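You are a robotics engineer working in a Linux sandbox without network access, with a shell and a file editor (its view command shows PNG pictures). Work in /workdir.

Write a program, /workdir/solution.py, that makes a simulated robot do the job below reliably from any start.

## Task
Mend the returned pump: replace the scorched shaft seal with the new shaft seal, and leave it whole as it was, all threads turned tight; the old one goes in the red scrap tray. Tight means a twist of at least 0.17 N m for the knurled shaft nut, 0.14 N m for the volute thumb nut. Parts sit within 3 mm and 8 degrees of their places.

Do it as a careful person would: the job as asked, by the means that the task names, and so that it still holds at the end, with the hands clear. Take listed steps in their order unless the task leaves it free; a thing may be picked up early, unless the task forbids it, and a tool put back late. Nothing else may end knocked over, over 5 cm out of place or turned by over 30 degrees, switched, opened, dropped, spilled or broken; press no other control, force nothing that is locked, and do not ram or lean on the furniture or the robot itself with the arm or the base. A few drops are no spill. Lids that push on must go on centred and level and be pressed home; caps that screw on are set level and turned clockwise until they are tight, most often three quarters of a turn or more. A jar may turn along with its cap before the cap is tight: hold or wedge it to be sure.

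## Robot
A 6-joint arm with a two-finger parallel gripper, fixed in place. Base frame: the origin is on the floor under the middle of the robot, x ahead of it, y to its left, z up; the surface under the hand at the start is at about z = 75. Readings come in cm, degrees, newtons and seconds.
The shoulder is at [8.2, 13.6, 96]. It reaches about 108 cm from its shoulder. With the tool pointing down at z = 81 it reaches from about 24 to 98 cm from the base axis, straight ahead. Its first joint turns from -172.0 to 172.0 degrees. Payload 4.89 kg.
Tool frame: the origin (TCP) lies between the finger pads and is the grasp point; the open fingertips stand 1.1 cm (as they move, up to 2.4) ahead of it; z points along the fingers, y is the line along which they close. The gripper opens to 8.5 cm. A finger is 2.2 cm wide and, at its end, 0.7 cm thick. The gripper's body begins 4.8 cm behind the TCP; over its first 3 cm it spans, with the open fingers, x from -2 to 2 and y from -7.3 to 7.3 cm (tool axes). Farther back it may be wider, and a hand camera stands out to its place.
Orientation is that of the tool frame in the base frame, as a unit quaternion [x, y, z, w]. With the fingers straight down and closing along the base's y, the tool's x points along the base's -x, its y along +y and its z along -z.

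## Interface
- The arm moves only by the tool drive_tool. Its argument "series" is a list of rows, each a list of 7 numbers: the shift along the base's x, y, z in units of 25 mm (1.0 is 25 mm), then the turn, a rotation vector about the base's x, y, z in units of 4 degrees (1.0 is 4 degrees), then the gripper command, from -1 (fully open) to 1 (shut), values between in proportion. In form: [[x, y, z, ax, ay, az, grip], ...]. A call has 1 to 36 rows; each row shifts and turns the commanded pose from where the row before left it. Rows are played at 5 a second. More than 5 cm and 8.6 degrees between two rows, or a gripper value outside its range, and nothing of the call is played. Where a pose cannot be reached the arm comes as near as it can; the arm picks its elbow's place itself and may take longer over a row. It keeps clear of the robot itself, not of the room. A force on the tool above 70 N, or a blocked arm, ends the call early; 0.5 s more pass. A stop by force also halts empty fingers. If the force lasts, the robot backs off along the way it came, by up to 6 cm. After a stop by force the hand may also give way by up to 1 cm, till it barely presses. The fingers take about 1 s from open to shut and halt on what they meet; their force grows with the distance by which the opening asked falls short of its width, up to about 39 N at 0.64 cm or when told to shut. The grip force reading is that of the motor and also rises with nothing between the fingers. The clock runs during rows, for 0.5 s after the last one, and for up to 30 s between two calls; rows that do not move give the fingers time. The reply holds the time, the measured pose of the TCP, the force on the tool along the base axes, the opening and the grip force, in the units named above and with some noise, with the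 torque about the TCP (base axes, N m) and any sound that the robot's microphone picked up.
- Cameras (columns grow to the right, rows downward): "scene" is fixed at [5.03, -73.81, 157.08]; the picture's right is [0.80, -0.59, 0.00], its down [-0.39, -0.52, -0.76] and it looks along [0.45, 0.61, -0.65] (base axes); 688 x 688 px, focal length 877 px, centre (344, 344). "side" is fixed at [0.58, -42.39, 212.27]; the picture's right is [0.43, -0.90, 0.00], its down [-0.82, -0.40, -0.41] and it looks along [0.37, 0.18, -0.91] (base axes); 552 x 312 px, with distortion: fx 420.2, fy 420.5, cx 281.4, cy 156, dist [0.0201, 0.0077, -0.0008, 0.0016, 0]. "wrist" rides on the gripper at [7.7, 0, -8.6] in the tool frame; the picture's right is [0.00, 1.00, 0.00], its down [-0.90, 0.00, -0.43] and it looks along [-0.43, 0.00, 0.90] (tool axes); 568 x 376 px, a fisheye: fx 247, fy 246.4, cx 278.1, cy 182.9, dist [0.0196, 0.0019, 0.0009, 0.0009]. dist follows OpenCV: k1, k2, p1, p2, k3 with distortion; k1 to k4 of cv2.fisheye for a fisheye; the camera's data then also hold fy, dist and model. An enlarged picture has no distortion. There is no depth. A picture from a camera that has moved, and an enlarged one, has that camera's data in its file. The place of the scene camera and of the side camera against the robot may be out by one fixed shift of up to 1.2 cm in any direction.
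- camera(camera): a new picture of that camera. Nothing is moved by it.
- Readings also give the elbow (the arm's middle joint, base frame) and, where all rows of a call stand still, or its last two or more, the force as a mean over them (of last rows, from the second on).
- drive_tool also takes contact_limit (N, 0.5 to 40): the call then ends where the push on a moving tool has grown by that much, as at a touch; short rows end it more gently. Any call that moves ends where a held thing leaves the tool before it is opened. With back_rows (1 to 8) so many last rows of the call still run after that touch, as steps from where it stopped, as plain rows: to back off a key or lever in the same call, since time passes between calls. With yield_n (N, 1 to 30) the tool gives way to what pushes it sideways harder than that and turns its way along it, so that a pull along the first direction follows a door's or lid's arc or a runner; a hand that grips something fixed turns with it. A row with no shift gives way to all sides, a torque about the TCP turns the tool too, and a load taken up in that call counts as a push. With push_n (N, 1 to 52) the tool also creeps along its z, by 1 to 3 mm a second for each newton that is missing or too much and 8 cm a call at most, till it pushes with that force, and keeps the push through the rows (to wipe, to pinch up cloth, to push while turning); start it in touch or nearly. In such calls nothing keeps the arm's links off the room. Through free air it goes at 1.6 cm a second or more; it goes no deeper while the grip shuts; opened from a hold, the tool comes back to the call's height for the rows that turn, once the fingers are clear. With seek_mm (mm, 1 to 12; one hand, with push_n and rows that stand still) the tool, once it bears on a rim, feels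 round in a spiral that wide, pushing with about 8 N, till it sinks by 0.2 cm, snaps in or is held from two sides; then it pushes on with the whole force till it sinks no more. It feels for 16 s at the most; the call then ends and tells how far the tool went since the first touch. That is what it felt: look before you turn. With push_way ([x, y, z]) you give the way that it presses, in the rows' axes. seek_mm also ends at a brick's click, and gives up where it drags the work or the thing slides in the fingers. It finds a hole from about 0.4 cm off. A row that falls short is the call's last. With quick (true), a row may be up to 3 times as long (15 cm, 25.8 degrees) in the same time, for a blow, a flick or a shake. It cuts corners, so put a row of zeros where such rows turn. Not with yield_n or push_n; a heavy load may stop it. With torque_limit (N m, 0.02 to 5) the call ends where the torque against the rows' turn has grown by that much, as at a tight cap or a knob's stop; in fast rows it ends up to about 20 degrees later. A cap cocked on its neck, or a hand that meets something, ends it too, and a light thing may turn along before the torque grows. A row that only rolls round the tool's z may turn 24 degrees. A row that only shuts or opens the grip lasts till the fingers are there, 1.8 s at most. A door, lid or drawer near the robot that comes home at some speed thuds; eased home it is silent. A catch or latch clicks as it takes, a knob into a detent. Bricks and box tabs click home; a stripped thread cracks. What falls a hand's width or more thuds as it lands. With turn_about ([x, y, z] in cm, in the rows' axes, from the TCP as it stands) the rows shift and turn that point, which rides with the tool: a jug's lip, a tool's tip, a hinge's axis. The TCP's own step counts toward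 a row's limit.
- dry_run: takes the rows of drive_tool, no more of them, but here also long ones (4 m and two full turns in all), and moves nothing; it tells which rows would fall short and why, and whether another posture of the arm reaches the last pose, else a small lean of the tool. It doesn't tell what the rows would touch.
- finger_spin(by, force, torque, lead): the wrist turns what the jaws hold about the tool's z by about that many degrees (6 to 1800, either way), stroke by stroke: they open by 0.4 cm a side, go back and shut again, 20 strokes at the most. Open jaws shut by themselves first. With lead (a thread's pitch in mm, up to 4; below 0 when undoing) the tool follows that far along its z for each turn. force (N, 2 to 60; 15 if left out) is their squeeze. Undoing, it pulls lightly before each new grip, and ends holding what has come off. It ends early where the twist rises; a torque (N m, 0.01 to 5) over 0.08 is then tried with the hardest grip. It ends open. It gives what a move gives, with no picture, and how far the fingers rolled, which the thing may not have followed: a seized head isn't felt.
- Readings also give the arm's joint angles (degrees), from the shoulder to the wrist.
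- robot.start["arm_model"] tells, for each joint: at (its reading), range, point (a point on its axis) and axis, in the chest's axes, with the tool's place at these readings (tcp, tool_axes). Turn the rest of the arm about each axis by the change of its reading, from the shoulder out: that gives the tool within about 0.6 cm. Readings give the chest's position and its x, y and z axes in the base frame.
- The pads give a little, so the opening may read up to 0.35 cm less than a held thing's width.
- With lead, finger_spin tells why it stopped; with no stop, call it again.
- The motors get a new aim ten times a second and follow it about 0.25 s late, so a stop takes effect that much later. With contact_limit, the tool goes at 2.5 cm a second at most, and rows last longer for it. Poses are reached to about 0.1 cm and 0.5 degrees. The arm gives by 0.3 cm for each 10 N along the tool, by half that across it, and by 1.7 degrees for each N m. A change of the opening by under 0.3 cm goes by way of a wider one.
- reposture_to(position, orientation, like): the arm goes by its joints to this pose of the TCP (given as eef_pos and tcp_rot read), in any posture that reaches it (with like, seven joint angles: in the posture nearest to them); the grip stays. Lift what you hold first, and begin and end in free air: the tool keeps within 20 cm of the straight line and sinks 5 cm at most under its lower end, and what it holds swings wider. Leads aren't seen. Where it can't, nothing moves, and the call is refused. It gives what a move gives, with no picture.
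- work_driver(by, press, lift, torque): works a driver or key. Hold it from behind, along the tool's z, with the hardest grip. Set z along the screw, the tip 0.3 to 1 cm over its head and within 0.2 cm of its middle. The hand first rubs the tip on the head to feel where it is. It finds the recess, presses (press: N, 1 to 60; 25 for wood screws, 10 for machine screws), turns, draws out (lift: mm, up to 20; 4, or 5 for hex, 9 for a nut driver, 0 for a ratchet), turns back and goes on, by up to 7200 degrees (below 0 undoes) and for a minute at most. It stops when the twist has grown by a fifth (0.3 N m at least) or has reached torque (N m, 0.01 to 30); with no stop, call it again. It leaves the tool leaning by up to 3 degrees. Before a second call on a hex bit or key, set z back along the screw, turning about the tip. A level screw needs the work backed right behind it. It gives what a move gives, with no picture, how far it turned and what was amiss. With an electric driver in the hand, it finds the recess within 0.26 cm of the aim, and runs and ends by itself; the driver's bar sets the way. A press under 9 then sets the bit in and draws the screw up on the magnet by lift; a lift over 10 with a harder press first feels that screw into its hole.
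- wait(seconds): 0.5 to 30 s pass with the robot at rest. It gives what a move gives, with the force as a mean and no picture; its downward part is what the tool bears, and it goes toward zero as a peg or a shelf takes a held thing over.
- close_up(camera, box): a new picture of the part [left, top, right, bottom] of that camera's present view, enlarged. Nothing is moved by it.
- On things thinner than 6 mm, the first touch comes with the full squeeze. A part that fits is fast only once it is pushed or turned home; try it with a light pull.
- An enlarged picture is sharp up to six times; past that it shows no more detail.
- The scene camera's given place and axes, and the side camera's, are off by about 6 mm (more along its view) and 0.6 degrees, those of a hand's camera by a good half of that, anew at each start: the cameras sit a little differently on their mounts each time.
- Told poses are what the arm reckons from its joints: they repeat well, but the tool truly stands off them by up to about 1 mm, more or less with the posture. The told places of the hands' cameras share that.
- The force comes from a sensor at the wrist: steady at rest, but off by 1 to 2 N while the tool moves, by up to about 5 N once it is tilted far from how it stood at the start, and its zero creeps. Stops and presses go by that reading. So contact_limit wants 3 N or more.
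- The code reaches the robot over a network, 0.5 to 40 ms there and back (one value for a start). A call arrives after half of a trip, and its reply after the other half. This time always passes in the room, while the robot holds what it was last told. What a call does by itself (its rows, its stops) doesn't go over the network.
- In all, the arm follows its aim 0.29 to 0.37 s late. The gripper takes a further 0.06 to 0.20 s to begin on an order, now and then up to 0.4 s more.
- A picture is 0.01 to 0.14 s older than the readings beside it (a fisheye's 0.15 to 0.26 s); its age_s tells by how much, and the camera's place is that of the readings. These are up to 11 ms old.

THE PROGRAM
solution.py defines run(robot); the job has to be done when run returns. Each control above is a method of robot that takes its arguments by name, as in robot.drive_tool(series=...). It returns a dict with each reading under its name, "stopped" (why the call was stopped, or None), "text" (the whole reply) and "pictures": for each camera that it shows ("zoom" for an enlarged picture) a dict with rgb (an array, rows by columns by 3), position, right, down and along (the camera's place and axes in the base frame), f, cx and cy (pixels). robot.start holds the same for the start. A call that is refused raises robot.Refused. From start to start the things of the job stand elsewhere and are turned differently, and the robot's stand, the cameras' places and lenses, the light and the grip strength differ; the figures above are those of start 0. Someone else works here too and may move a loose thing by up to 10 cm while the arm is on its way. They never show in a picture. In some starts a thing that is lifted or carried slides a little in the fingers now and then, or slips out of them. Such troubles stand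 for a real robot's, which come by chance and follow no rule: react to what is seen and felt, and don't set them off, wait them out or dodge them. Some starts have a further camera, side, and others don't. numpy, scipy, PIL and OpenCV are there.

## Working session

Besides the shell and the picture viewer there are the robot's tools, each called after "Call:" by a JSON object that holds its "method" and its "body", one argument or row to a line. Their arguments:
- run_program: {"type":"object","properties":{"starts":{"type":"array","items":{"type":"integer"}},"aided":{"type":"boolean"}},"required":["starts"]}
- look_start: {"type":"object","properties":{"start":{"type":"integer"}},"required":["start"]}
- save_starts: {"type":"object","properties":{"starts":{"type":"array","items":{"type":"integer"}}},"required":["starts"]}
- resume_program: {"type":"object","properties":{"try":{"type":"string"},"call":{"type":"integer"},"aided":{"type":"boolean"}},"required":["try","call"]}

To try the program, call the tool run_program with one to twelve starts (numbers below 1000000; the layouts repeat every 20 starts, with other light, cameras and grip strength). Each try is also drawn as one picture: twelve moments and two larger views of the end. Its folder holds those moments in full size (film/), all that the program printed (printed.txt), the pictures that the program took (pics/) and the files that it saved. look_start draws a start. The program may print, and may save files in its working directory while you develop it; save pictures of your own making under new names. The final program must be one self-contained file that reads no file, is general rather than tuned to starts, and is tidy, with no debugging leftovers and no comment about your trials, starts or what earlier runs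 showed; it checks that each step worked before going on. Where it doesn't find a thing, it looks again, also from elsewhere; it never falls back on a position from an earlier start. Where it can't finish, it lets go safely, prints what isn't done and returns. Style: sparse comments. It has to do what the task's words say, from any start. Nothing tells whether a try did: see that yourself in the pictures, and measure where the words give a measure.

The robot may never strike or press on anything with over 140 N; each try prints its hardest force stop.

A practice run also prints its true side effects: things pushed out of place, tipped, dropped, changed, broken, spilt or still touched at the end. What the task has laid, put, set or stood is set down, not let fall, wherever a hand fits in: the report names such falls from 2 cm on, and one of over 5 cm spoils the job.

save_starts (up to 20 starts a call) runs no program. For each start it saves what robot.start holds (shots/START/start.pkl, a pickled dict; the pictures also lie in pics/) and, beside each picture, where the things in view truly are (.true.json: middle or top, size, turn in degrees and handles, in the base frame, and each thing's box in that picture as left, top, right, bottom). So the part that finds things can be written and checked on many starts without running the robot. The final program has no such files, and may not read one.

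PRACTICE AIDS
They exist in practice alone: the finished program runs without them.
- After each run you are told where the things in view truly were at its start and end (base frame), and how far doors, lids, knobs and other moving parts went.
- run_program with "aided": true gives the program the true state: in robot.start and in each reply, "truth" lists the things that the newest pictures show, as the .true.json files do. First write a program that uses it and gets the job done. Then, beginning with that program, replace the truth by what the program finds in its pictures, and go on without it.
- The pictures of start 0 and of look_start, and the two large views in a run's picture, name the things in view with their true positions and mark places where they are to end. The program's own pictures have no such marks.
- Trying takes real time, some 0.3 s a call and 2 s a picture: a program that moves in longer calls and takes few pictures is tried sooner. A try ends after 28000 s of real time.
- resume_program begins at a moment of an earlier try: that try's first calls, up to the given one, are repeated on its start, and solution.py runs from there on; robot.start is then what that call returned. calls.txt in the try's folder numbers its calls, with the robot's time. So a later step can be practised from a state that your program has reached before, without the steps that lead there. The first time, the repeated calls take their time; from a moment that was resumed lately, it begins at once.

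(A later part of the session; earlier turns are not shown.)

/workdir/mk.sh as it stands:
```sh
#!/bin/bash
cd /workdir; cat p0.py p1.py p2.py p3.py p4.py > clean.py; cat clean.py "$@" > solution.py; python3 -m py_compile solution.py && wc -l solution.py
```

```bash
cd /workdir && cat p3.py
```

```text
@dataclass(eq=False)
class Part:
    name: str
    kind: Kind
    berth: tuple = (0, 0, 0)  # where it is best parked, in the pump's frame
    fitted: bool = True
    post: np.ndarray = None
    pose: Pose = None  # known only while it lies loose
    last_seen: np.ndarray = field(default_factory=lambda: np.zeros(3))

    def middle(self, pose):
        return pose.carry(-self.kind.height / 2 * UP)

    def blocks(self, pose):
        return [block(pose.compose(Pose(np.array(tube.offset), tube.axes)), (0, 0, (tube.top + tube.foot) / 2),
                      (0, 0, (tube.top - tube.foot) / 2), tube.radius + 0.1) for tube in self.kind.solids]


class Workplace:
    """What is known of the bench, and the looking that keeps it known."""

    def __init__(self, robot):
        self.arm = Arm(robot)
        self.thumb_nuts = [Part("left thumb nut", THUMB_NUT, (-4, 42, 0)),
                           Part("right thumb nut", THUMB_NUT, (4, 42, 0))]
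        self.volute = Part("volute", VOLUTE, (-4, 30, 0))
        self.shaft_nut = Part("shaft nut", SHAFT_NUT, (-6, 18, 0))
        self.impeller = Part("impeller", IMPELLER, (-4, 12, 0))
        self.old_seal = Part("scorched seal", OLD_SEAL, (-4, -14, 0))
        self.new_seal = Part("new seal", NEW_SEAL, (0, 18, 0), fitted=False)
        self.parts = [*self.thumb_nuts, self.volute, self.shaft_nut, self.impeller, self.old_seal, self.new_seal]
        self.pump = self.tray = self.leaflet = None  # poses at bench height
        self.held = self.in_hand = None
        self.bare = []

    @property
    def bench(self):
        return self.pump.origin[2]

    @property
    def yaw(self):
        """The working yaw: camera on the side of the outlet."""
        return bearing(self.pump.axes[:, 0]) + 180

    def seat(self, part, rise=0.0):
        return Pose(at_height(part.post, self.bench + part.kind.seat + rise), self.pump.axes)

    def plate(self):
        return block(self.pump, (0, 0, 0.5), (6.9, 7.4, 0.5))

    def in_tray(self, point, margin=0.0):
        return self.tray is not None and block(self.tray, (0, 0, 0), (5.9, 4.4, 20)).distance(point) < -margin

    def floor(self, point):
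        """The point of the bench, the pump's plate or the tray that lies under a point."""
        on_plate = self.plate().distance(at_height(point, self.bench + 0.5)) < 0
        return at_height(point, self.bench + (1.0 if on_plate else 0.4 * self.in_tray(point)))

    def aloft(self, point):
        return point[2] > self.bench + 12

    def footing(self, part):
        """The point under a loose part on what it lies on, which may be the top of the pump."""
        foot = at_height(part.middle(part.pose), part.pose.carry(part.kind.points)[:, 2].min())
        return foot if self.aloft(foot) else self.floor(foot)

    def fixtures(self):
        blocks = [self.plate(), block(self.pump, (0, 0, 8), (0, 0, 8), 4.0),  # motor
                  block(self.pump, (0, 0, 15.3), (0.9, 6.3, 0.7)),  # stud brackets
                  block(self.pump, (5.2, 0, 6.3), (1.1, 1.5, 6.3)),  # stand
                  block(self.pump, (-4.4, 0, 8.5), (0.9, 1.1, 1.3))]  # clamp
        blocks += [block(self.pump, (0, side, 18.7), (0, 0, 2.7), 0.45) for side in (-STUD, 0, STUD)]
        for side in (-1, 1) if self.tray else ():
            blocks += [block(self.tray, (6.2 * side, 0, 1.75), (0.35, 5, 1.75)),
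                       block(self.tray, (0, 4.7 * side, 1.75), (6.5, 0.35, 1.75))]
        return blocks + [b for part in self.parts if part.fitted for b in part.blocks(self.seat(part))]

    def loose_parts(self, but):
        return [b for part in self.parts if part.pose and part is not but for b in part.blocks(part.pose)]

    def obstacles(self, but=None):
        blocks = self.fixtures() + self.loose_parts(but)
        if self.leaflet:
            slope = Pose(self.leaflet.origin, self.leaflet.axes @ turn([0, 27, 0]))
            blocks.append(block(slope, (0.9, 0, 15), (1, 21.3, 15)))
        return blocks

    def carried_points(self):
        points = hand_points(round(self.arm.reply["grip_width"], 1))
        return np.vstack([points, self.in_hand.carry(self.held.kind.points)]) if self.held else points

    def allows(self, position, axes):
        """Whether the arm reaches the pose, clear of the bench and without leaning into its unknown back."""
        tip, wrist = (np.array([position, position - self.arm.neck * axes[:, 2]]) - self.pump.origin) @ self.pump.axes
        return (self.arm.reaches(position, axes) and wrist[0] < max(10, tip[0] + 3)
                and self.arm.links(position, axes)[:, 2].min() > self.bench + 9)

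    def clearance(self, poses, points, blocks):
        hand = np.vstack([position + points @ axes.T for position, axes in poses])
        links = np.vstack([self.arm.links(*pose) for pose in poses])
        return min(min(b.distance(hand).min(), 2 * (b.distance(links).min() - 5.5)) for b in blocks)

    def route(self, position, axes):
        """Poses that lead to above a place, no higher than needed: what is carried low can't fall far."""
        arm, points = self.arm, self.carried_points()
        blocks = self.obstacles() + [block(self.pump, (0, 0, -5), (200, 200, 5))]
        safe = self.bench + PUMP_TOP + 2 + max(-(points @ a[2]).min() for a in (arm.axes, axes))
        lowest = max(arm.position[2], position[2])
        for height in np.clip([lowest, lowest + 3.5, lowest + 9, safe], lowest, max(lowest, safe)):
            start, end = ((arm.within_reach(at_height(p, height), a), a)
                          for p, a in ((arm.position, arm.axes), (position, axes)))
            way = list(arm.between(start, end, 10 + int(apart(arm.position, position) / 4)))
            room = self.clearance(way, points, blocks)
            if room > 2:
                break
        for slope in (0.8, 1.3, 2.2) if self.held and apart(arm.position, position) > 8 else ():
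            low = [(at_height(p, min(height, *(q[2] + 4 + slope * apart(p, q) for q in (arm.position, position)))), a)
                   for p, a in way]
            if self.clearance(low, points, blocks) > min(room, 2.5) - 0.05:
                return low
        return [start, end]

    def travel(self, position, axes):
        """Goes up, across and down; tells whether it arrived."""
        arm, way, step = self.arm, self.route(position, axes), 3.3 if self.held else 4
        descent = list(arm.between(way[-1], (position, axes), 10))
        if self.clearance(descent, self.carried_points(), self.obstacles()) > 1:
            arm.follow([*way, (position, axes)], step=step, rest=2)
        elif not arm.follow(way, step=step, rest=1):
            arm.feel(position, step=0.5)
            arm.drive(arm.still())
        return np.linalg.norm(arm.position - position) < 0.6

    def hover(self, point, height):
        """Takes the upright hand over a point, or as near to it as the arm reaches."""
        axes = tool(self.yaw)
        return self.travel(self.arm.within_reach(at_height(point, height), axes), axes)

    def go(self, position, axes):
        if not (self.travel(position, axes) or self.travel(position, axes)):
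            raise Stuck("the hand can't get where it has to")

    def plan_of(self, kind, point, reach):
        return close_plan(self.arm.zoom(point, kind.size + reach + 0.5), kind, point, reach)

    def find_pump(self):
        arm = self.arm
        region = np.array([20.0, 0.0, BENCH + THUMB_NUT.seat - 0.5])
        for view in self.wide_views():
            for guess in spot_pumps(view, region, 90)[:2]:
                above = at_height(guess.origin, BENCH + 40)
                axes = tool(bearing(above - arm.shoulder) + 180)
                if not arm.reaches(above, axes):
                    continue
                arm.follow([(at_height(above, max(arm.position[2], above[2])), axes), (above, axes)], rest=1)
                for pose in spot_pumps(arm.camera(), guess.origin, 25)[:2]:
                    self.pump = upright(at_height(pose.origin, BENCH), bearing(pose.axes[:, 0]))
                    if self.measure_pump():
                        return
        raise Stuck("the pump was not found")

    def wide_views(self):
        arm = self.arm
        for name, picture in arm.robot.start["pictures"].items():
            yield View(picture)
        yield View(arm.robot.camera(camera="scene")["pictures"]["scene"])
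        for angle in (0, -35, -70, -105, -70, -35, 0, 35, 70, 105):
            arm.move(at_height(arm.shoulder + 48 * heading(angle), BENCH + 48), tool(angle + 180), rest=1)
            yield arm.camera()

    def measure_pump(self):
        """Finds the studs and the hand camera's mounting error from several views of the thumb nuts."""
        arm, sightings = self.arm, []
        nuts = [self.pump.carry(np.array([0, side * STUD, THUMB_NUT.seat])) for side in (1, -1)]
        back = 180 if arm.roll_at(self.pump.origin, tool(self.yaw)) > 0 else -180
        stations = [(0, 38, 0), (0, 31, -back / 2), (STUD, 29, 0), (-STUD, 29, 0), (0, 31, back / 2),
                    (0, 31, back * 0.93)]
        for index, (side, height, yaw) in enumerate(stations):
            position, axes = self.pump.carry(np.array([0, side, height])), tool(self.yaw + yaw)
            if not arm.reaches(position, axes):
                continue
            arm.move(position, axes, rest=1)
            for k, nut in enumerate(nuts):
                plan = self.plan_of(THUMB_NUT, nut, 1.5)
                pose = match(plan, THUMB_NUT.tubes[:1], [upright(nut)], 1.5)[0]
                pose = refine(plan, THUMB_NUT.tubes[:1], pose, [0.3, 0.3, 0.3, 0, 0, 0])
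                if pose.fit > 0.36 and coloured_like(plan, THUMB_NUT, pose):
                    sightings.append((plan.view.picture, k, plan.view.project(pose.origin)))
            if len(sightings) < index + 1:
                return False

        arm.correction, nuts = calibrate(sightings, nuts, 2.0)
        self.place_pump(nuts)
        cap = self.pump.origin + (PUMP_TOP + fingertip(0)) * UP
        arm.grip = 1.0
        arm.move(cap + 3 * UP, tool(self.yaw), rest=2)
        arm.move(cap + 1.2 * UP, step=0.3, contact_limit=5)
        if not arm.move(cap - 1.5 * UP, step=0.1, contact_limit=3):
            raise Stuck("the top of the pump was not felt")
        error = arm.position[2] - cap[2]
        arm.move(cap + 4 * UP)
        arm.correction, nuts = calibrate(sightings, [nut + error * UP for nut in nuts], 0.01)
        self.place_pump(nuts)
        return True

    def place_pump(self, nuts):
        self.pump = upright((nuts[0] + nuts[1]) / 2 - THUMB_NUT.seat * UP, bearing(nuts[0] - nuts[1]) - 90)
        for part in self.parts:
            part.post, part.last_seen = self.pump.origin, self.pump.carry(np.array(part.berth))
        self.thumb_nuts[0].post, self.thumb_nuts[1].post = nuts

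    def lookouts(self, near):
        places = [self.pump.carry(np.array([back, side, 38.0])) for back, side in
                  ((0, 0), (0, 20), (0, -18), (16, 4), (-8, 8), (16, -14), (12, 24), (0, 42), (0, -38), (-4, 64))]
        for place in sorted(places, key=lambda p: apart(p, near)):
            place = self.arm.within_reach(place, tool(self.yaw))
            if self.arm.reaches(place, tool(self.yaw)) and self.travel(place, tool(self.yaw)):
                yield self.arm.camera()

    def survey(self):
        self.arm.open(8.5)
        for view in self.lookouts(self.pump.carry(np.array([0, 5.0, 0]))):
            plan = Plan(view, self.pump.origin, 60, 0.25)
            bare = bare_bench(plan).astype(np.uint8)
            self.bare.append((plan, cv2.distanceTransform(bare, cv2.DIST_L2, 5) * plan.step))
            self.leaflet = self.leaflet or spot_leaflet(view, self.pump.origin, self.pump.axes[:, 0])
            self.tray = self.tray or spot_tray(view, self.pump.origin)
            if self.tray and len(self.bare) >= (2 if self.leaflet else 4):
                return
        raise Stuck("the scrap tray was not found")

    def find_tray(self):
        self.hover(self.tray.origin, self.bench + PUMP_TOP + 5)
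        for view in itertools.chain([self.arm.camera()], self.lookouts(self.tray.origin)):
            if tray := spot_tray(view, self.pump.origin):
                self.tray = tray
                return
        raise Stuck("the scrap tray was not found")

    def hidden(self, part, pose):
        """Whether something known stands between the hand's camera and the middle of a part."""
        middle, eye = part.middle(pose), self.arm.pose.carry(self.arm.mount.origin)
        ray = np.linspace(middle, eye, 200)
        return any(b.distance(ray).min() < 0 for b in self.fixtures() + self.loose_parts(part))

    def examine(self, part, spot, reach=1.5):
        """The pose of the part if it lies near a spot."""
        kind = part.kind
        view = self.arm.zoom(spot + 0.7 * kind.height * UP, kind.size + reach + 0.5)
        floors = {spot[2]} if self.aloft(spot) else {self.floor(spot + step)[2] for step in 1.2 * circle(6)}
        found = [(pose, z) for z in floors for pose in likely_poses(view, kind, at_height(spot, z), reach)
                 if not self.hidden(part, pose)]
        if not found:
            return None
        pose, z = max(found, key=lambda f: f[0].support + (self.floor(part.middle(f[0]))[2] == f[1]))
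        for rival in {other.kind for other in self.parts if other.pose} - {kind}:
            if rival.golden == kind.golden and max(rival.size, kind.size) < 2:
                others = likely_poses(view, rival, at_height(part.middle(pose), z), 0.6)
                if others and others[0].support > pose.support:
                    return None
        return pose

    def candidates(self, part, view):
        """Spots of the bench that look like the part in a wide view, likeliest first."""
        kind = part.kind
        plan = Plan(view, at_height(view.eye, self.bench + kind.height * 0.6), 45, 0.15)
        ray = (plan.points - view.eye) @ self.arm.axes
        usable = plan.seen & (ray[..., 0] > -0.56 * ray[..., 2]) & bench_area(plan)
        for known in self.obstacles(part):
            if known.top() > self.bench + 4 or known.radius:
                usable &= ~known.shadow(plan)
        odd = ~bare_bench(plan) & ~self.plate().shadow(plan)
        odd &= ~block(self.tray, (0, 0, 1.75), (6.7, 5.2, 1.75)).shadow(plan)
        if kind.golden:
            odd = 0.4 * odd + 0.6 * golden(plan)
        elif kind is VOLUTE:
            odd = odd * dark(plan) + 2.0 * golden(plan)
        else:
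            odd = 0.5 * odd + 0.5 * np.clip((plan.rgb.min(-1) - 90.0) / 70, 0, 1)
        cue = (odd * usable).astype(np.float32)
        scale = min(kind.size, 4.5) / plan.step
        score = cv2.GaussianBlur(cue, (0, 0), 0.55 * scale) - cv2.GaussianBlur(cue, (0, 0), 1.3 * scale)
        peaks = (score == cv2.dilate(score, np.ones((int(2 * scale),) * 2, np.uint8))) & (score > 0.1)
        spots = plan.points[peaks]
        return spots[np.argsort(apart(spots, part.last_seen) / 250 - score[peaks])]

    def search_bench(self, part, views):
        for view in views:
            for spot in self.candidates(part, view)[:4]:
                yield self.examine(part, self.floor(spot), 1.0 + 0.45 * part.kind.size)

    def search_pump(self, part):
        """On top of the pump the height is unknown, so a pose has to hold in two views."""
        kind, views, found = part.kind, [], []
        for yaw in (0, 110, -110):
            above, axes = self.pump.origin + (PUMP_TOP + 7 + kind.size) * UP, tool(self.yaw + yaw)
            if self.arm.reaches(above, axes) and self.travel(above, axes):
                views.append(self.arm.zoom(self.pump.origin + 19 * UP, 7.5 + kind.size / 2))
        for view, level in itertools.product(views, (20, PUMP_TOP) if self.volute.fitted else (16, 18.5)):
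            for pose in likely_poses(view, kind, self.pump.origin + level * UP, 5.5 - kind.size / 2, 2.5)[:2]:
                found += [triangulate(kind, pose, view, other) for other in views if other is not view]
        taken = [other.middle(self.seat(other)) for other in self.parts if other.fitted]
        found = [pose for pose in found if pose.fit > 0.33 and self.aloft(pose.origin)
                 and all(np.linalg.norm(part.middle(pose) - middle) > 1 for middle in taken)]
        yield max(found, key=lambda pose: pose.support, default=None)

    def locate(self, part):
        if part.pose:
            part.last_seen = self.footing(part)
            self.hover(part.last_seen, max(self.bench + PUMP_TOP + 5, part.pose.origin[2] + 9))
            part.pose = self.examine(part, part.last_seen)
        views = self.lookouts(part.last_seen)
        first = itertools.islice(views, 2 if apart(part.last_seen, self.pump.origin) < 12 else 5)
        finds = itertools.chain(self.search_bench(part, first), self.search_pump(part), self.search_bench(part, views))
        part.pose = part.pose or next(filter(None, finds), None)
        if not part.pose:
            raise Stuck(f"the {part.name} was not found")

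    def on_post(self, part):
        """The pose of the part if it sits on its stud or on the shaft."""
        kind = part.kind
        self.arm.open(kind.opening)
        for yaw in (0, 40):
            self.go(self.seat(part, 5.5).origin + max(kind.lift - 3.5, 0) * (kind is not VOLUTE) * UP,
                    tool(self.yaw + yaw))
            plan = self.plan_of(kind, self.seat(part).origin, 0.8)
            guesses = [self.seat(part, rise) for rise in np.arange(-0.1, kind.lift - 0.5, 0.1)]
            poses = [refine(plan, kind.tubes, pose, [0.004, 0.004, 0.3, 0, 0, 1.0 * (kind is VOLUTE)])
                     for pose in match(plan, kind.tubes, guesses, 1.5 * plan.step)[:2]]
            pose = max(poses, key=lambda p: p.fit)
            part.fitted = pose.fit > 0.28 and coloured_like(plan, kind, pose)
            if part.fitted:
                return pose
        return None

    def held_pose(self):
        return self.arm.pose.compose(self.in_hand)

    def look_in_hand(self, resting=False):
        """Measures how the part sits between the fingers; one that has moved has most likely sunk or swung."""
        arm, kind, expected = self.arm, self.held.kind, self.held_pose()
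        plan = self.plan_of(kind, expected.origin, 0.8)
        yaw = 2.0 * (kind is VOLUTE or 10 < lean(expected.axes) < 170)
        pose = refine(plan, kind.tubes, match(plan, kind.tubes, [expected], 0.8)[0], [0.3, 0.3, 0, 0, 0, yaw])
        if not resting and (apart(pose.origin, expected.origin) > 0.06 or pose.fit < 0.8 * self.in_hand.fit):
            guesses = [expected.moved(np.r_[0, 0, -drop, tilt * arm.axes[:, 1]])
                       for drop in np.arange(0, 0.9, 0.12) for tilt in range(-24, 25, 6)]
            poses = [refine(plan, kind.tubes, guess, [0.02, 0.02, 0.3, *(2 * np.abs(arm.axes[:2, 1])), yaw])
                     for guess in match(plan, kind.tubes, guesses, 0.07)[:3]]
            best = max(poses, key=lambda p: p.fit)
            pose = best if best.fit > 0.85 * pose.fit else pose
        if pose.fit > 0.25:
            self.in_hand = pose.relative_to(arm.pose)
```

```bash
cd /workdir && cat p4.py
```

```text
class Mechanic(Workplace):
    def room_for(self, part, grip):
        place = part.pose.compose(grip.tool)
        position, axes = place.origin, place.axes
        hover = position - part.kind.standoff * axes[:, 2]
        if not (self.allows(position, axes) and self.allows(hover, axes)):
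            return -np.inf
        way = (position, position + 4 * UP, (position + hover) / 2, hover, hover + 5 * UP, hover + 11 * UP)
        blocks = [b for b in self.obstacles(part) if b.top() > self.footing(part)[2] + 0.3]
        return self.clearance([(p, axes) for p in way], hand_points(grip.width + PLAY), blocks)

    def choose_grip(self, part, tried):
        """The first grip with enough room round the hand, or else the least cramped."""
        best, most = None, -0.9
        for bias in (0, 0.6, -0.6):
            for grip in grips(part.kind, part.pose, self.footing(part)[2], self.yaw, bias):
                if all(np.abs(part.pose.axes @ grip.tool.axes - axes).max() > 0.2 for axes in tried):
                    room = self.room_for(part, grip)
                    if room > 0.5:
                        return grip
                    if room > most + 0.05:
                        best, most = grip, room
        if best is None:
            raise Stuck(f"the {part.name} lies where the hand can't get at it")
        return best

    def close_on(self, part, pose, width):
        arm = self.arm
        arm.drive(arm.still(1.0, 2))
        if not -0.5 < arm.reply["grip_width"] - width < 0.3:
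            arm.open(width + PLAY)
            return False
        part.pose, part.fitted = None, False
        self.held, arm.held_width = part, arm.reply["grip_width"]
        self.in_hand = pose.relative_to(arm.pose)
        self.look_in_hand(resting=True)
        return True

    def let_go(self):
        arm, part, self.held = self.arm, self.held, None
        if part:
            part.last_seen = arm.position
            arm.open(min(max(part.kind.opening, arm.reply["grip_width"] + PLAY), 8.5))
        arm.move(arm.position - (part.kind.standoff if part else 4.4) * arm.axes[:, 2], step=2, rest=1)

    def stayed(self, part):
        """Takes a closer look at a loose part and tells whether it lies as was thought."""
        before, part.last_seen = part.pose, self.footing(part)
        if self.aloft(part.last_seen) or self.hidden(part, before):
            return True
        now = part.pose = self.examine(part, part.last_seen)
        if not now or now.axes[:, 2] @ before.axes[:, 2] < 0.985:
            return False
        if part.kind is not VOLUTE:
            now.axes = turn(np.degrees(np.cross(before.axes[:, 2], now.axes[:, 2]))) @ before.axes
        return apart(now.origin, before.origin) < 0.6 and now.axes[:, 0] @ before.axes[:, 0] > 0.98

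    def pick(self, part):
        """Takes hold of a loose part and gives the grip used."""
        arm, tried = self.arm, []
        for _ in range(8):
            if not part.pose:
                self.locate(part)
            grip = self.choose_grip(part, tried)
            place = part.pose.compose(grip.tool)
            arm.open(grip.width + PLAY)
            if not self.travel(place.carry(-part.kind.standoff * UP), place.axes):
                tried.append(place.axes)
            elif self.stayed(part):
                place = part.pose.compose(grip.tool)
                arm.move(place.carry((1.4 - part.kind.standoff) * UP), place.axes)
                if not arm.feel(place.carry(-0.7 * UP), step=0.5):
                    arm.settle(place.carry(-0.7 * UP), place.axes)
                    arm.feel(place.origin)
                if np.linalg.norm(arm.position - place.origin) > 0.35:
                    tried.append(place.axes)
                elif self.close_on(part, part.pose, grip.width):
                    return grip
                arm.move(place.carry(-part.kind.standoff * UP), step=2, rest=1)
                self.locate(part)
        raise Stuck(f"the {part.name} could not be picked up")

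    def fetch(self, part):
        """Ends holding the part fit for work, after standing it up if it has tumbled."""
        self.locate(part)
        for _ in range(8):
            grip = self.pick(part)
            if grip.gain == 2:
                return
            self.park(grip.release)
        raise Stuck(f"the {part.name} could not be stood upright")

    def resting_place(self, spot, axes):
        """The TCP at which the held part, or else a fingertip, is down at the spot."""
        part = (self.in_hand.carry(self.held.kind.points) @ axes[2]).min()
        hand = (hand_points(round(self.arm.held_width, 1)) @ axes[2]).min() - 0.1
        return at_height(spot - axes @ self.held.middle(self.in_hand), self.floor(spot)[2] - min(part, hand))

    def level_axes(self):
        """Tool axes that hold the part upright, and the volute turned as it sits on the pump."""
        axes = tool(self.yaw)
        if self.held.kind is VOLUTE:
            axes = tool(2 * self.yaw - 180 - bearing(axes @ self.in_hand.axes[:, 0]))
        swing = np.degrees(np.cross(axes @ self.in_hand.axes[:, 2], UP))
        return turn(swing) @ axes if 2.5 < np.linalg.norm(swing) < 35 else axes

    def yaws_of(self, axes):
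        """The axes turned all the way round, those nearest to the present ones first."""
        turned = [turn(yaw * UP) @ axes for yaw in range(0, 360, 15)]
        return sorted(turned, key=lambda a: -a[:, 1] @ self.arm.axes[:, 1])

    def free_spot(self, release, avoid):
        """A bare spot for the held part, with room to take it again, and the tool axes."""
        part, kind = self.held, self.held.kind
        points, blocks = self.carried_points(), self.obstacles()
        choices = [self.level_axes()] if release is None else self.yaws_of(release)

        def laid(spot, axes):
            return replace(part, pose=Pose(self.resting_place(spot, axes), axes).compose(self.in_hand))

        spots = [self.pump.carry(np.array([back, side, 0.0])) for back in range(-8, 9, 2) for side in range(-44, 57, 2)]
        spots.sort(key=lambda spot: apart(spot, self.pump.carry(np.array(part.berth))))
        pose = laid(spots[0], choices[0]).pose
        sequels = [] if lean(pose.axes) < kind.rights + 5 else list(itertools.islice(
            (grip for grip in grips(kind, pose, self.floor(spots[0])[2], self.yaw) if grip.gain), 12))
        others = [(other.middle(other.pose), other.kind.size + 4.5) for other in self.parts if other.pose]
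        others += [(spot, 4.5) for spot in avoid] + [(self.tray.origin, 11)]
        for spot in spots:
            margin = max(around(margins, plan.pixel(spot), 0) for plan, margins in self.bare)
            if margin < kind.size + 3 or any(apart(spot, other) < kind.size + gap for other, gap in others):
                continue
            for axes in choices:
                position = self.resting_place(spot, axes)
                way = [position + rise * UP for rise in (0, 5, 11)] + [position - kind.standoff * axes[:, 2]]
                if not all(self.allows(p, a) for p, a in ((position, axes), (way[-1], axes), (way[1], tool(self.yaw)))):
                    continue
                if self.clearance([(p, axes) for p in way], points, blocks) > 2.5:
                    if not sequels or any(self.room_for(laid(spot, axes), grip) > 1.5 for grip in sequels):
                        return spot, axes
        raise Stuck(f"there is no free spot for the {part.name}")

    def set_down(self, spot, axes):
        """Lowers the held part until it is felt to stand; tells whether it did."""
        arm, part, tilted = self.arm, self.held, lean(axes) < 165
        if not self.travel(self.resting_place(spot, axes) + 1.5 * UP, axes):
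            return False
        if not tilted:
            self.look_in_hand()
        position = self.resting_place(spot, axes)
        arm.feel(position - 0.8 * UP, limit=4, step=0.25)
        if arm.position[2] > position[2] + 0.7:
            arm.move(position + 4 * UP)
            return False
        part.pose = self.held_pose()
        self.let_go()
        spot = self.footing(part)
        if tilted:
            self.hover(spot, self.bench + part.kind.size + 9)
        part.last_seen, part.pose = spot, self.examine(part, spot, 1.5 + tilted * part.kind.size / 3)
        return True

    def park(self, release=None):
        blocked = []
        while len(blocked) < 4:
            spot, axes = self.free_spot(release, blocked)
            if self.set_down(spot, axes):
                return
            blocked.append(spot)
        raise Stuck(f"the {self.held.name} could not be set down")

    def reach_for(self, part, rise):
        """Lowers the open jaws around a part on its post."""
        arm, kind = self.arm, part.kind
        position, axes = self.seat(part, rise + kind.over).origin, tool(self.yaw)
        arm.open(kind.opening)
        self.go(position + (2.5 + kind.lift / 3) * UP, axes)
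        arm.feel(position + 0.6 * UP, step=0.5)
        arm.settle(position + 0.6 * UP, axes)
        arm.feel(position)

    def regrip(self, part, rise, roll):
        """Opens, turns the wrist to a roll and grips the nut again; gives the twist read while open."""
        arm, position = self.arm, self.seat(part, rise + part.kind.over).origin
        arm.open(part.kind.opening)
        arm.drive(arm.rolling(arm.roll - roll, arm.grip))
        if np.linalg.norm(arm.position - position) > 0.06 or arm.axes[2, 2] > -0.99995:
            arm.move(position, tool(bearing(arm.axes[:, 0])))
        zero = arm.reply["torque"][2]
        arm.drive(arm.still(1.0))
        return zero

    def unscrew(self, part, rise):
        arm, kind = self.arm, part.kind
        for _ in range(16):
            self.regrip(part, rise, STROKE)
            arm.drive(arm.rolling(2 * STROKE, 1.0))
            rise = min(rise + kind.pitch * STROKE / 180, 6.2 * kind.pitch)
            if rise > 5.4 * kind.pitch:
                if not arm.move(arm.position + 0.6 * UP, step=0.2, contact_limit=5):
                    return
        raise Stuck(f"the {part.name} doesn't come undone")

    def take_off(self, part, pose):
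        arm, kind = self.arm, part.kind
        rise = pose.origin[2] - self.seat(part).origin[2]
        rise *= rise > 0.35
        pose = self.seat(part, rise)
        self.reach_for(part, rise)
        if kind.pitch:
            self.unscrew(part, rise)
            pose = upright(arm.position - kind.over * UP)
        if not self.close_on(part, pose, kind.width):
            self.let_go()
            return
        clear = at_height(arm.position, self.seat(part, kind.lift + kind.over + 0.5).origin[2])
        if arm.move(clear, step=0.5, contact_limit=15) and arm.move(clear, step=0.3, contact_limit=20):
            self.let_go()

    def obtain(self, part):
        for _ in range(3):
            pose = None if part.pose or self.held else self.on_post(part)
            if pose:
                self.take_off(part, pose)
            elif not self.held:
                self.fetch(part)
            if self.held:
                return
        raise Stuck(f"the {part.name} doesn't come off")

    def held_rise(self):
        return self.held_pose().origin[2] - self.seat(self.held).origin[2]

    def insert(self, part):
        """Lowers the held part over its post; tells whether it went down."""
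        arm, kind = self.arm, part.kind
        allowed = 1.05 if kind.pitch else 0.25

        def pose_at(rise):
            axes = self.level_axes()
            return self.seat(part, rise).origin - axes @ self.in_hand.origin, axes

        self.go(*pose_at(kind.lift + 0.5))
        self.look_in_hand()
        arm.move(*pose_at(kind.lift))
        arm.settle(*pose_at(kind.lift))
        for _ in range(3):
            arm.feel(at_height(arm.position, pose_at(-0.5)[0][2]))
            if self.held_rise() < allowed:
                return True
            arm.drive(arm.still(count=3), push_n=5, seek_mm=3)
            if self.held_rise() < allowed:
                return True
        arm.move(at_height(arm.position, pose_at(kind.lift + 0.5)[0][2]), step=0.5, contact_limit=15)
        return False

    def run_down(self, part):
        """Screws the held nut on, but stops short of its seat."""
        arm, rise, left = self.arm, self.held_rise(), 5.3 * 360
        while True:
            stroke = min(STROKE - arm.roll, left)
            left -= stroke
            if arm.drive(arm.rolling(-stroke, 1.0), torque_limit=0.12) or left <= 0:
                return
            rise = max(rise - part.kind.pitch * stroke / 360, 0)
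            self.regrip(part, rise, -STROKE)

    def tighten(self, part):
        """Turns a nut by up to a third of a turn, reading the twist at rest; tells whether it is tight."""
        arm, tight = self.arm, False
        self.reach_for(part, 0)
        zero, twists = self.regrip(part, 0, -60), [0.0]
        while not tight and len(twists) < 40 and arm.roll < 60:
            arm.drive(arm.rolling(-12 if max(twists[-3:]) < 0.1 else -4, 1.0) + arm.still(count=2))
            twists.append(arm.reply["torque"][2] - zero)
            surplus = np.array(twists) - part.kind.tight
            tight = np.sum(surplus > 0.09) >= 2 or np.sum(surplus > 0.04) >= 9
        arm.open(part.kind.opening)
        self.let_go()
        return tight

    def sits(self, part, slack):
        pose = self.on_post(part)
        return pose is not None and pose.origin[2] < self.seat(part, slack).origin[2]

    def try_to_remove(self, part):
        self.obtain(part)
        self.park()
        return part.pose is not None

    def try_to_scrap(self, part):
        arm = self.arm
        self.obtain(part)
        self.find_tray()
        spot, points, blocks = self.tray.origin, self.carried_points(), self.obstacles()
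        outward = unit(np.cross(spot - arm.shoulder, UP))
        choices = [turn(tilt * outward) @ axes for tilt in (0, 12, 24) for axes in self.yaws_of(arm.axes)]
        choices = [axes for axes in choices if arm.reaches(self.resting_place(spot, axes) + 4 * UP, axes)]
        if not choices:
            raise Stuck("the scrap tray is out of reach")
        axes = max(choices, key=lambda a: min(self.clearance([(self.resting_place(spot, a), a)], points, blocks), 1.2))
        self.travel(arm.within_reach(self.resting_place(spot, axes) + 9 * UP, axes), axes)
        tray = spot_tray(arm.camera(), self.pump.origin)
        if tray and apart(tray.origin, spot) > 2:
            self.tray = tray
            return False
        if not self.set_down(spot, axes):
            return False
        self.find_tray()
        self.locate(part)
        return self.in_tray(part.middle(part.pose), 0.5)

    def try_to_fit(self, part):
        self.obtain(part)
        if not self.insert(part):
            self.park()
            return False
        if part.kind.pitch:
            self.run_down(part)
        self.let_go()
        part.fitted = True
        return self.sits(part, 0.45)

    def try_to_tighten(self, *nuts):
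        """Works the nuts in turn: one thumb nut tightened alone would cock the volute."""
        streak, needed = 0, 2 * len(nuts) - 1
        for nut in nuts * 8:
            streak = streak + 1 if self.tighten(nut) else 0
            if streak == needed:
                break
        amiss = [nut for nut in nuts if not self.sits(nut, 0.3)]
        for nut in amiss:
            self.persist(self.try_to_fit, nut)
        return streak == needed and not amiss

    def persist(self, action, *parts):
        for _ in range(8):
            try:
                if action(*parts):
                    return
            except Dropped:
                self.let_go()
                self.arm.robot.wait(seconds=2)
        raise Stuck(f"the {parts[0].name} didn't end as it should")

    def prepare(self):
        self.arm.swing_clear()
        self.find_pump()
        self.survey()
        self.locate(self.new_seal)

    def steps(self):
        def each(wording, action, *parts):
            return [(wording.format(part.name), action, part) for part in parts]

        return [*each("take off the {}", self.try_to_remove, *self.thumb_nuts, self.volute, self.shaft_nut,
                      self.impeller),
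                *each("put the {} in the scrap tray", self.try_to_scrap, self.old_seal),
                *each("fit the {}", self.try_to_fit, self.new_seal, self.impeller, self.shaft_nut),
                *each("tighten the {}", self.try_to_tighten, self.shaft_nut),
                *each("fit the {}", self.try_to_fit, self.volute, *self.thumb_nuts),
                ("tighten the thumb nuts", self.try_to_tighten, *self.thumb_nuts)]

    def withdraw(self):
        arm = self.arm
        if self.held:
            try:
                self.park()
            except (Stuck, Dropped):
                pass
            self.let_go()
        arm.open(max(arm.reply["grip_width"], 4.5))
        arm.move(at_height(arm.position, max(arm.position[2], BENCH + 36)))


def run(robot):
    mechanic = Mechanic(robot)
    steps = mechanic.steps()
    try:
        mechanic.prepare()
        while steps:
            mechanic.persist(*steps[0][1:])
            steps.pop(0)
        print("Done: the pump has its new seal and all three nuts are tight.")
    except (Stuck, robot.Refused) as reason:
        print(f"Stopped: {reason}. Not done: {'; '.join(step[0] for step in steps)}.")
    mechanic.withdraw()
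```

```bash
cd /workdir && cat dev/lib.py dev/tail.py dev/stress.py rec.sh lg.sh mv.sh; ls runs | tail -15; ls dev
```

```text
import sys,glob,json,re,cv2,numpy as np
sys.path.insert(0,'/workdir')
from clean import *
from vw import sheet
np.set_printoptions(precision=2, suppress=True, linewidth=200)
def corr(run):
    l=[l for l in open(f'/workdir/runs/{run}/log.txt') if 'measure_pump' in l][-1]
    return np.array([float(x) for x in re.search(r'True \[(.*?)\]',l)[1].split()])
_c={}
def tcp_at(run,p):
    if run not in _c:
        mv={}
        for l in open(f'/workdir/runs/{run}/moves.txt'):
            m=re.match(r'c(\d+) .*? p=(\[.*?\])',l); mv[int(m[1])]=np.array(eval(m[2]))
        calls=[int(l.split()[0]) for l in open(f'/workdir/runs/{run}/calls.txt') if 'camera' in l or 'close_up' in l]
        _c[run]=(mv,calls)
    mv,calls=_c[run]
    return mv[max(c for c in mv if c<calls[p-1])]
def view(run,p):
    fs=sorted((f for f in glob.glob(f'/workdir/runs/{run}/pics/*.png') if '/000_' not in f),key=lambda f:int(f.split('/')[-1].split('_')[0]))
    d=json.load(open(fs[p-1][:-3]+'json')); d={k:(np.array(v) if isinstance(v,list) else v) for k,v in d.items()}
    d['rgb']=cv2.imread(fs[p-1])[:,:,::-1]
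    d0=json.load(open(f'/workdir/runs/{run}/pics/000_wrist.json'))
    s=open(f'/workdir/runs/{run}/log.txt').readline()
    told=np.array([d[k] for k in('right','down','along')]).T
    if s.startswith('LEVER'): lever=np.array(eval(s[6:]))
    else:
        import pickle; st=pickle.load(open(f'/workdir/shots/{int(run.split("start")[1])%20}/start.pkl','rb'))
        lever=np.array([0,-3.225,-11.084])
        if run.endswith('start3') and not run.startswith('013'): lever=(np.array(d0['position'])-st['eef_pos'])@np.array([d0[k] for k in('right','down','along')]).T
    d['position']=tcp_at(run,p)+told@lever
    return View(d,corr(run))
def overlay(plan,tubes,poses,scale=1):
    im=cv2.resize(plan.rgb,None,fx=scale,fy=scale).copy()
    for pose,col in zip(poses,[(255,0,0),(0,255,0),(255,0,255)]):
        px,_=drawn(plan,pose,*outline(tubes,pose,plan.view.eye))
        for u,v in px*scale: cv2.circle(im,(int(round(u)),int(round(v))),1,col,-1)
    return im
import pickle,types
def parse_pose(s):
    m=re.search(r'P\(\[(.*?)\] z=\[(.*?)\] yaw=(\S+)',s); o,z=(np.array([float(x) for x in g.split()]) for g in m.groups()[:2]); z=unit(z)
    h=heading(float(m[3])); x=unit(h-UP*(h@z)/z[2]) if abs(z[2])>0.05 else unit(np.cross(np.cross(UP,z),z))
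    return Pose(o,np.column_stack([x,np.cross(z,x),z]))
def mechanic(run,upto=None):
    st=pickle.load(open(f'/workdir/shots/{int(run.split("start")[1])%20}/start.pkl','rb'))
    m=Mechanic(types.SimpleNamespace(start=st))
    for l in open(f'/workdir/runs/{run}/log.txt'):
        c=re.search(r' c(\d+) p',l)
        if upto and c and int(c[1])>upto: break
        if '] measure_pump' in l and 'True' in l: m.pump=parse_pose(l)
        if '] survey' in l:
            ps=re.findall(r'P\(.*?\)',l); m.tray=parse_pose(ps[0]); m.leaflet=parse_pose(ps[1]) if len(ps)>1 else None
        for p in m.parts:
            if f'] examine [{p.name}' in l and '-> P' in l: p.pose=parse_pose(l.split('->')[1])
            if f'] close_on [{p.name}' in l and 'True' in l: p.pose=None
    return m


# ---- dev harness ----
import pickle, traceback, os
_log = open('log.txt', 'w')
def L(*a):
    print(*a, file=_log, flush=True)
np.set_printoptions(precision=2, suppress=True, linewidth=200)
def _f(x):
    if isinstance(x, Pose): return f'P({x.origin} z={x.axes[:,2]} yaw={bearing(x.axes[:,0]):.1f} fit={x.fit:.2f})'
    if isinstance(x, Part): return x.name
    if isinstance(x, Kind): return f'K{x.width}'
    if isinstance(x, (list, tuple)): return '[' + ' '.join(_f(y) for y in x[:4]) + ']'
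    if isinstance(x, np.ndarray) and x.shape == (3, 3): return f'R({bearing(x[:,0]):.0f},{np.degrees(np.arcsin(x[2,0])):.0f})'
    if isinstance(x, View): return 'view'
    if isinstance(x, Grip): return f'G(gain{x.gain} w{x.width} ang{180-lean(x.tool.axes):.0f} o{x.tool.origin} rel{_f(x.release)})'
    return str(x)[:60]
_depth = [0]
def _trace(cls, name, after=None):
    fn = getattr(cls, name)
    def w(self, *a, **k):
        _depth[0] += 1
        try:
            r = fn(self, *a, **k)
        except Exception as e:
            L('  ' * _depth[0] + f'{name} {_f(a)} RAISED {type(e).__name__} {e}'); raise
        finally:
            _depth[0] -= 1
        arm = getattr(self, 'arm', self)
        L('  ' * _depth[0] + f'[{arm.reply["time_s"]:.0f} c{Spy.calls} p{Spy.pics}] {name} {_f(a)} -> {_f(r)} {after(self) if after else ""}')
        return r
    setattr(cls, name, w)
for n in 'find_pump on_post examine locate choose_grip close_on pick fetch free_spot set_down unscrew take_off run_down try_to_tighten try_to_remove try_to_scrap try_to_fit stayed'.split():
    _trace(Mechanic, n)
_trace(Mechanic, 'look_in_hand', lambda s: _f(s.in_hand) + Spy.truth_in_hand(s))
_trace(Mechanic, 'tighten', lambda s: 'Tz ' + ' '.join(f'{t*100:.0f}' for t in Spy.take()))
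_trace(Mechanic, 'insert', lambda s: f'rise {s.held_rise():.2f}')
_trace(Mechanic, 'measure_pump', lambda s: f'{s.arm.correction} {_f(s.pump)}')
_trace(Mechanic, 'survey', lambda s: f'{_f(s.tray)} {_f(s.leaflet)}')
class Spy:
    calls = 0; pics = 0; truth = []; hook = None
    def __init__(s, r):
        s.r = r; s.start = r.start; s.Refused = r.Refused
    @staticmethod
    def truth_in_hand(m):
        c = [t for t in Spy.truth if 'centre' in t and 'tray' not in t['name']]
        if not c: return ''
        t = min(c, key=lambda t: np.linalg.norm(t['centre'] - m.held.middle(m.held_pose())))
        return f' TRUE d={(t["centre"] - m.held.middle(m.held_pose())) @ m.arm.axes} tilt={t["tilt"]}'
    twists = []
    @staticmethod
    def take():
        t, Spy.twists = Spy.twists, []
        return t
    def __getattr__(s, n):
        fn = getattr(s.r, n)
        def w(**k):
            if Spy.hook: Spy.hook(s, n, k)
            r = fn(**k); Spy.calls += 1
            if n in ('camera', 'close_up'):
                Spy.pics += 1; Spy.truth = r.get('truth', [])
            extra = [l[:110] for l in r['text'].split('\n') if not l.startswith(('time_s', 'eef_pos', 'tcp_rot', 'wrist_force', 'torque:', 'grip_', 'joint', 'elbow', 'chest', 'mean f', 'stops so'))]
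            if n == 'drive_tool':
                if len(k['series']) == 3 and k['series'][0][5] and not k['series'][1][5]: Spy.twists.append(r['torque'][2])
                o = {a: b for a, b in k.items() if a != 'series'}
                print(f"c{Spy.calls} t={r['time_s']} n={len(k['series'])} {o} p={r['eef_pos']} q7={r['joint angles'][6]} F={r['wrist_force']} Tz={r['torque'][2]} w={r['grip_width']} {extra}", file=_moves, flush=True)
                if any('heard' in e or 'left the' in e or 'short' in e or 'block' in e for e in extra): L('   !!', Spy.calls, r['time_s'], r['eef_pos'], extra)
            return r
        return w
_moves = open('moves.txt', 'w')
_run = run
def run(robot):
    try:
        m=Arm(robot).mount; L('LEVER', (m.origin @ m.axes).round(3).tolist()); _run(Spy(robot))
        for t in Spy.truth:
            if 'volute' in t['name'] or 'nut' in t['name']: L('END', t['name'], t['tilt'], t['foot_top_z'])
    except Exception:
        L(traceback.format_exc()); print(traceback.format_exc()[-600:])


_M = []
_init = Mechanic.__init__
def _init2(self, robot):
    _M.append(self); _init(self, robot)
Mechanic.__init__ = _init2
_drops = Counter()
class Butter:
    def __init__(s, r):
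        s.r = r; s.start = r.start; s.Refused = r.Refused
        s.rng = np.random.default_rng(int(r.start['pictures']['wrist']['rgb'].sum()))
    def __getattr__(s, n): return getattr(s.r, n)
    def drive_tool(s, series, **k):
        m = _M[-1]
        rows = np.array(series)
        moving = np.nonzero(np.abs(rows[:, :3]).max(1) > 0.2)[0]
        if m.held and m.arm.held_width and not k and len(moving) >= 5:
            key = (m.held.name, m.new_seal.fitted)
            p = 0.2 if m.held.kind.pitch else 0.65
            if _drops[key] < 2 and s.rng.random() < p:
                _drops[key] += 1
                i = int(s.rng.choice(moving[:-1]))
                rows = rows[:i + 2].copy(); rows[i:, 6] = opened(m.arm.held_width + 0.8)
                r = s.r.drive_tool(series=rows.tolist())
                L('   !! FORCED', m.held.name, Spy.calls, r['time_s'], r['eef_pos'], ((np.array(r['eef_pos']) - m.pump.origin) @ m.pump.axes).round(0))
                return s.r.drive_tool(series=[[0] * 6 + [1.0]] * 3)
        return s.r.drive_tool(series=series, **k)
def run(robot):
    try:
        m=Arm(robot).mount; L('LEVER', (m.origin @ m.axes).round(3).tolist()); _run(Butter(Spy(robot)))
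    except Exception:
        L(traceback.format_exc()); print(traceback.format_exc()[-600:])
#!/bin/bash
# recovery-focused log
grep "!!\|choose_grip\|stayed\|locate\|RAISED\|tighten \[\|END\|set_down.*False\|insert.*False\|try_to.*False" $1/log.txt | sed 's/  */ /g' | cut -c1-${2:-190}
#!/bin/bash
# condensed log of a run
grep -v "best_pose\| examine \| locate \|choose_grip\|close_on\| pick \| fetch \|free_spot\| take_off \| unscrew \|set_down\|look_in_hand\|try_to.*True\|run_down" $1/log.txt | sed 's/z=\[ *-\?0\. *-\?0\. *1\. *\]//; s/  */ /g' | cut -c1-${2:-170}
#!/bin/bash
awk -F'[c ]' -v a=$2 -v b=$3 '$2>=a && $2<=b' $1/moves.txt | cut -c1-170 | sed 's/the commanded pose is now.*//; s/\[\]$//; s/: the torque.*//; s/t=[0-9.]* //; s/{} //'
022_start115
022_start16
022_start17
023_start122
023_start123
023_start126
023_start130
023_start131
023_start132
023_start134
023_start135
023_start136
023_start137
023_start138
023_start139
common.py
corr.pkl
e1.py
e2.py
e3.py
e4.py
e5.py
e6.py
e7.py
ed.py
lib.py
meas.py
prep.py
probe_hand.py
stress.py
t.png
t1.py
t10.py
t11.py
t12.py
t2.py
t3.py
t4.py
t5.py
t6.py
t7.py
t8.py
t9.py
tail.py
tv.py
tv2.py
vol.pkl
```

```bash
cd /workdir && ./mk.sh dev/tail.py dev/stress.py && grep -h "on_post \[volute\|look_in_hand" runs/022_start16/log.txt | cut -c1-200 | head -30; cat dev/t9.py; cat dev/tv.py | head -60
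```

```text
1640 solution.py
from lib import *
import time
fl=np.array([0,0,75.])
for t,spin in [(0,0),(26,100)]+[r for r in VOLUTE_RESTS if r[1]>=0]:
        kind=VOLUTE
        pose=resting(kind,fl,tipped(20,t,spin))
        t0=time.time(); gs=list(grips(kind,pose,75,180)); dt=time.time()-t0
        print(t,spin,[sum(x.gain==k for x in gs) for k in range(3)],f'{dt:.1f}s')
        for g in gs[:3]:
          A=pose.axes@g.tool.axes
          print(f'     gain{g.gain} w{g.width} slant{180-lean(A):.0f} camz{A[2,0]:.2f} rel{np.degrees(np.arcsin(g.release[2,0])):.0f} up',(g.release@g.tool.axes.T)[2],g.tool.origin)
from lib import *
import time,multiprocessing as mp
cv2.setNumThreads(1)
def cases(run,name):
    for l in open(f'../runs/{run}/log.txt'):
        m=re.search(r' p(\d+)\] examine \[%s \[(.*?)\] ?([\d.]*)\]'%name,l)
        if m: yield run,int(m[1]),np.array([float(x) for x in m[2].split()]),float(m[3] or 1.5),l.split('->')[1].strip()
def work(c):
    run,p,spot,reach,old=c; t=time.time()
    v=view(run,p); pose=tumbled_pose(v,VOLUTE,spot,max(reach,RE))
    plan=close_plan(v,VOLUTE,spot+4*UP,3)
    return overlay(plan,VOLUTE.tubes,[pose]),f'{run[-3:]} p{p} fit {pose.fit:.2f} lean {lean(pose.axes):.0f} foot {pose.carry(VOLUTE.points)[:,2].min()-spot[2]:.2f} t{time.time()-t:.0f}'
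RE=6
if __name__=='__main__':
    want={'130':(31,32,33,38,41,43,47,50,52,56,57),'137':(37,38,40,42,46,47,48,51,54),'131':(50,51),'126':(82,)}
    cs=[c for s,ps in want.items() for c in cases('023_start'+s,'volute') if c[1] in ps]
    with mp.Pool(2) as P: r=P.map(work,cs)
    print('\n'.join(x[1] for x in r)); sheet([x[0] for x in r],6,300,labels=[x[1] for x in r])
```

```bash
cd /workdir && grep -h "on_post \[volute\|look_in_hand\|close_on \[volute" runs/021_start10[12]/log.txt | grep -A1 "volute" | cut -c1-220 | head -30; ls runs | grep "^021"
```

```text
  [254 c143 p26] on_post [volute] -> P([ 24.08 -63.65  97.26] z=[0. 0. 1.] yaw=-44.6 fit=0.40) 
      [262 c149 p27] look_in_hand [] -> None P([ 0.04 -0.    0.54] z=[ 0.  0. -1.] yaw=179.7 fit=0.42) TRUE d=[1.08 0.02 0.07] tilt=0
    [262 c149 p27] close_on [volute P([ 24.06 -63.64  97.27] z=[0. 0. 1.] yaw=-45.2 fit=0.00) 4.4] -> True 
    [272 c152 p28] look_in_hand [] -> None P([ 0.04 -0.    0.54] z=[ 0.  0. -1.] yaw=179.8 fit=0.52) TRUE d=[1.09 0.05 0.06] tilt=0
--
      [748 c434 p64] close_on [volute P([ 42.58 -39.66  81.27] z=[0. 0. 1.] yaw=-45.6 fit=0.51) 4.4] -> True 
    [754 c436 p65] look_in_hand [] -> None P([ 0.05 -0.    0.43] z=[ 0.  0. -1.] yaw=-179.9 fit=0.54) TRUE d=[ 1.05 -0.    0.06] tilt=1
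  [768 c445 p66] on_post [volute] -> P([ 24.1  -63.6   97.26] z=[0. 0. 1.] yaw=-45.0 fit=0.43) 
        [790 c455 p69] look_in_hand [] -> None P([0.04 0.02 1.23] z=[-0.    0.01 -1.  ] yaw=135.0 fit=0.72) TRUE d=[-0.04 -0.06  0.02] tilt=0
021_start101
021_start102
021_start104
021_start105
021_start109
021_start110
021_start111
021_start112
021_start113
021_start114
021_start115
021_start7
```

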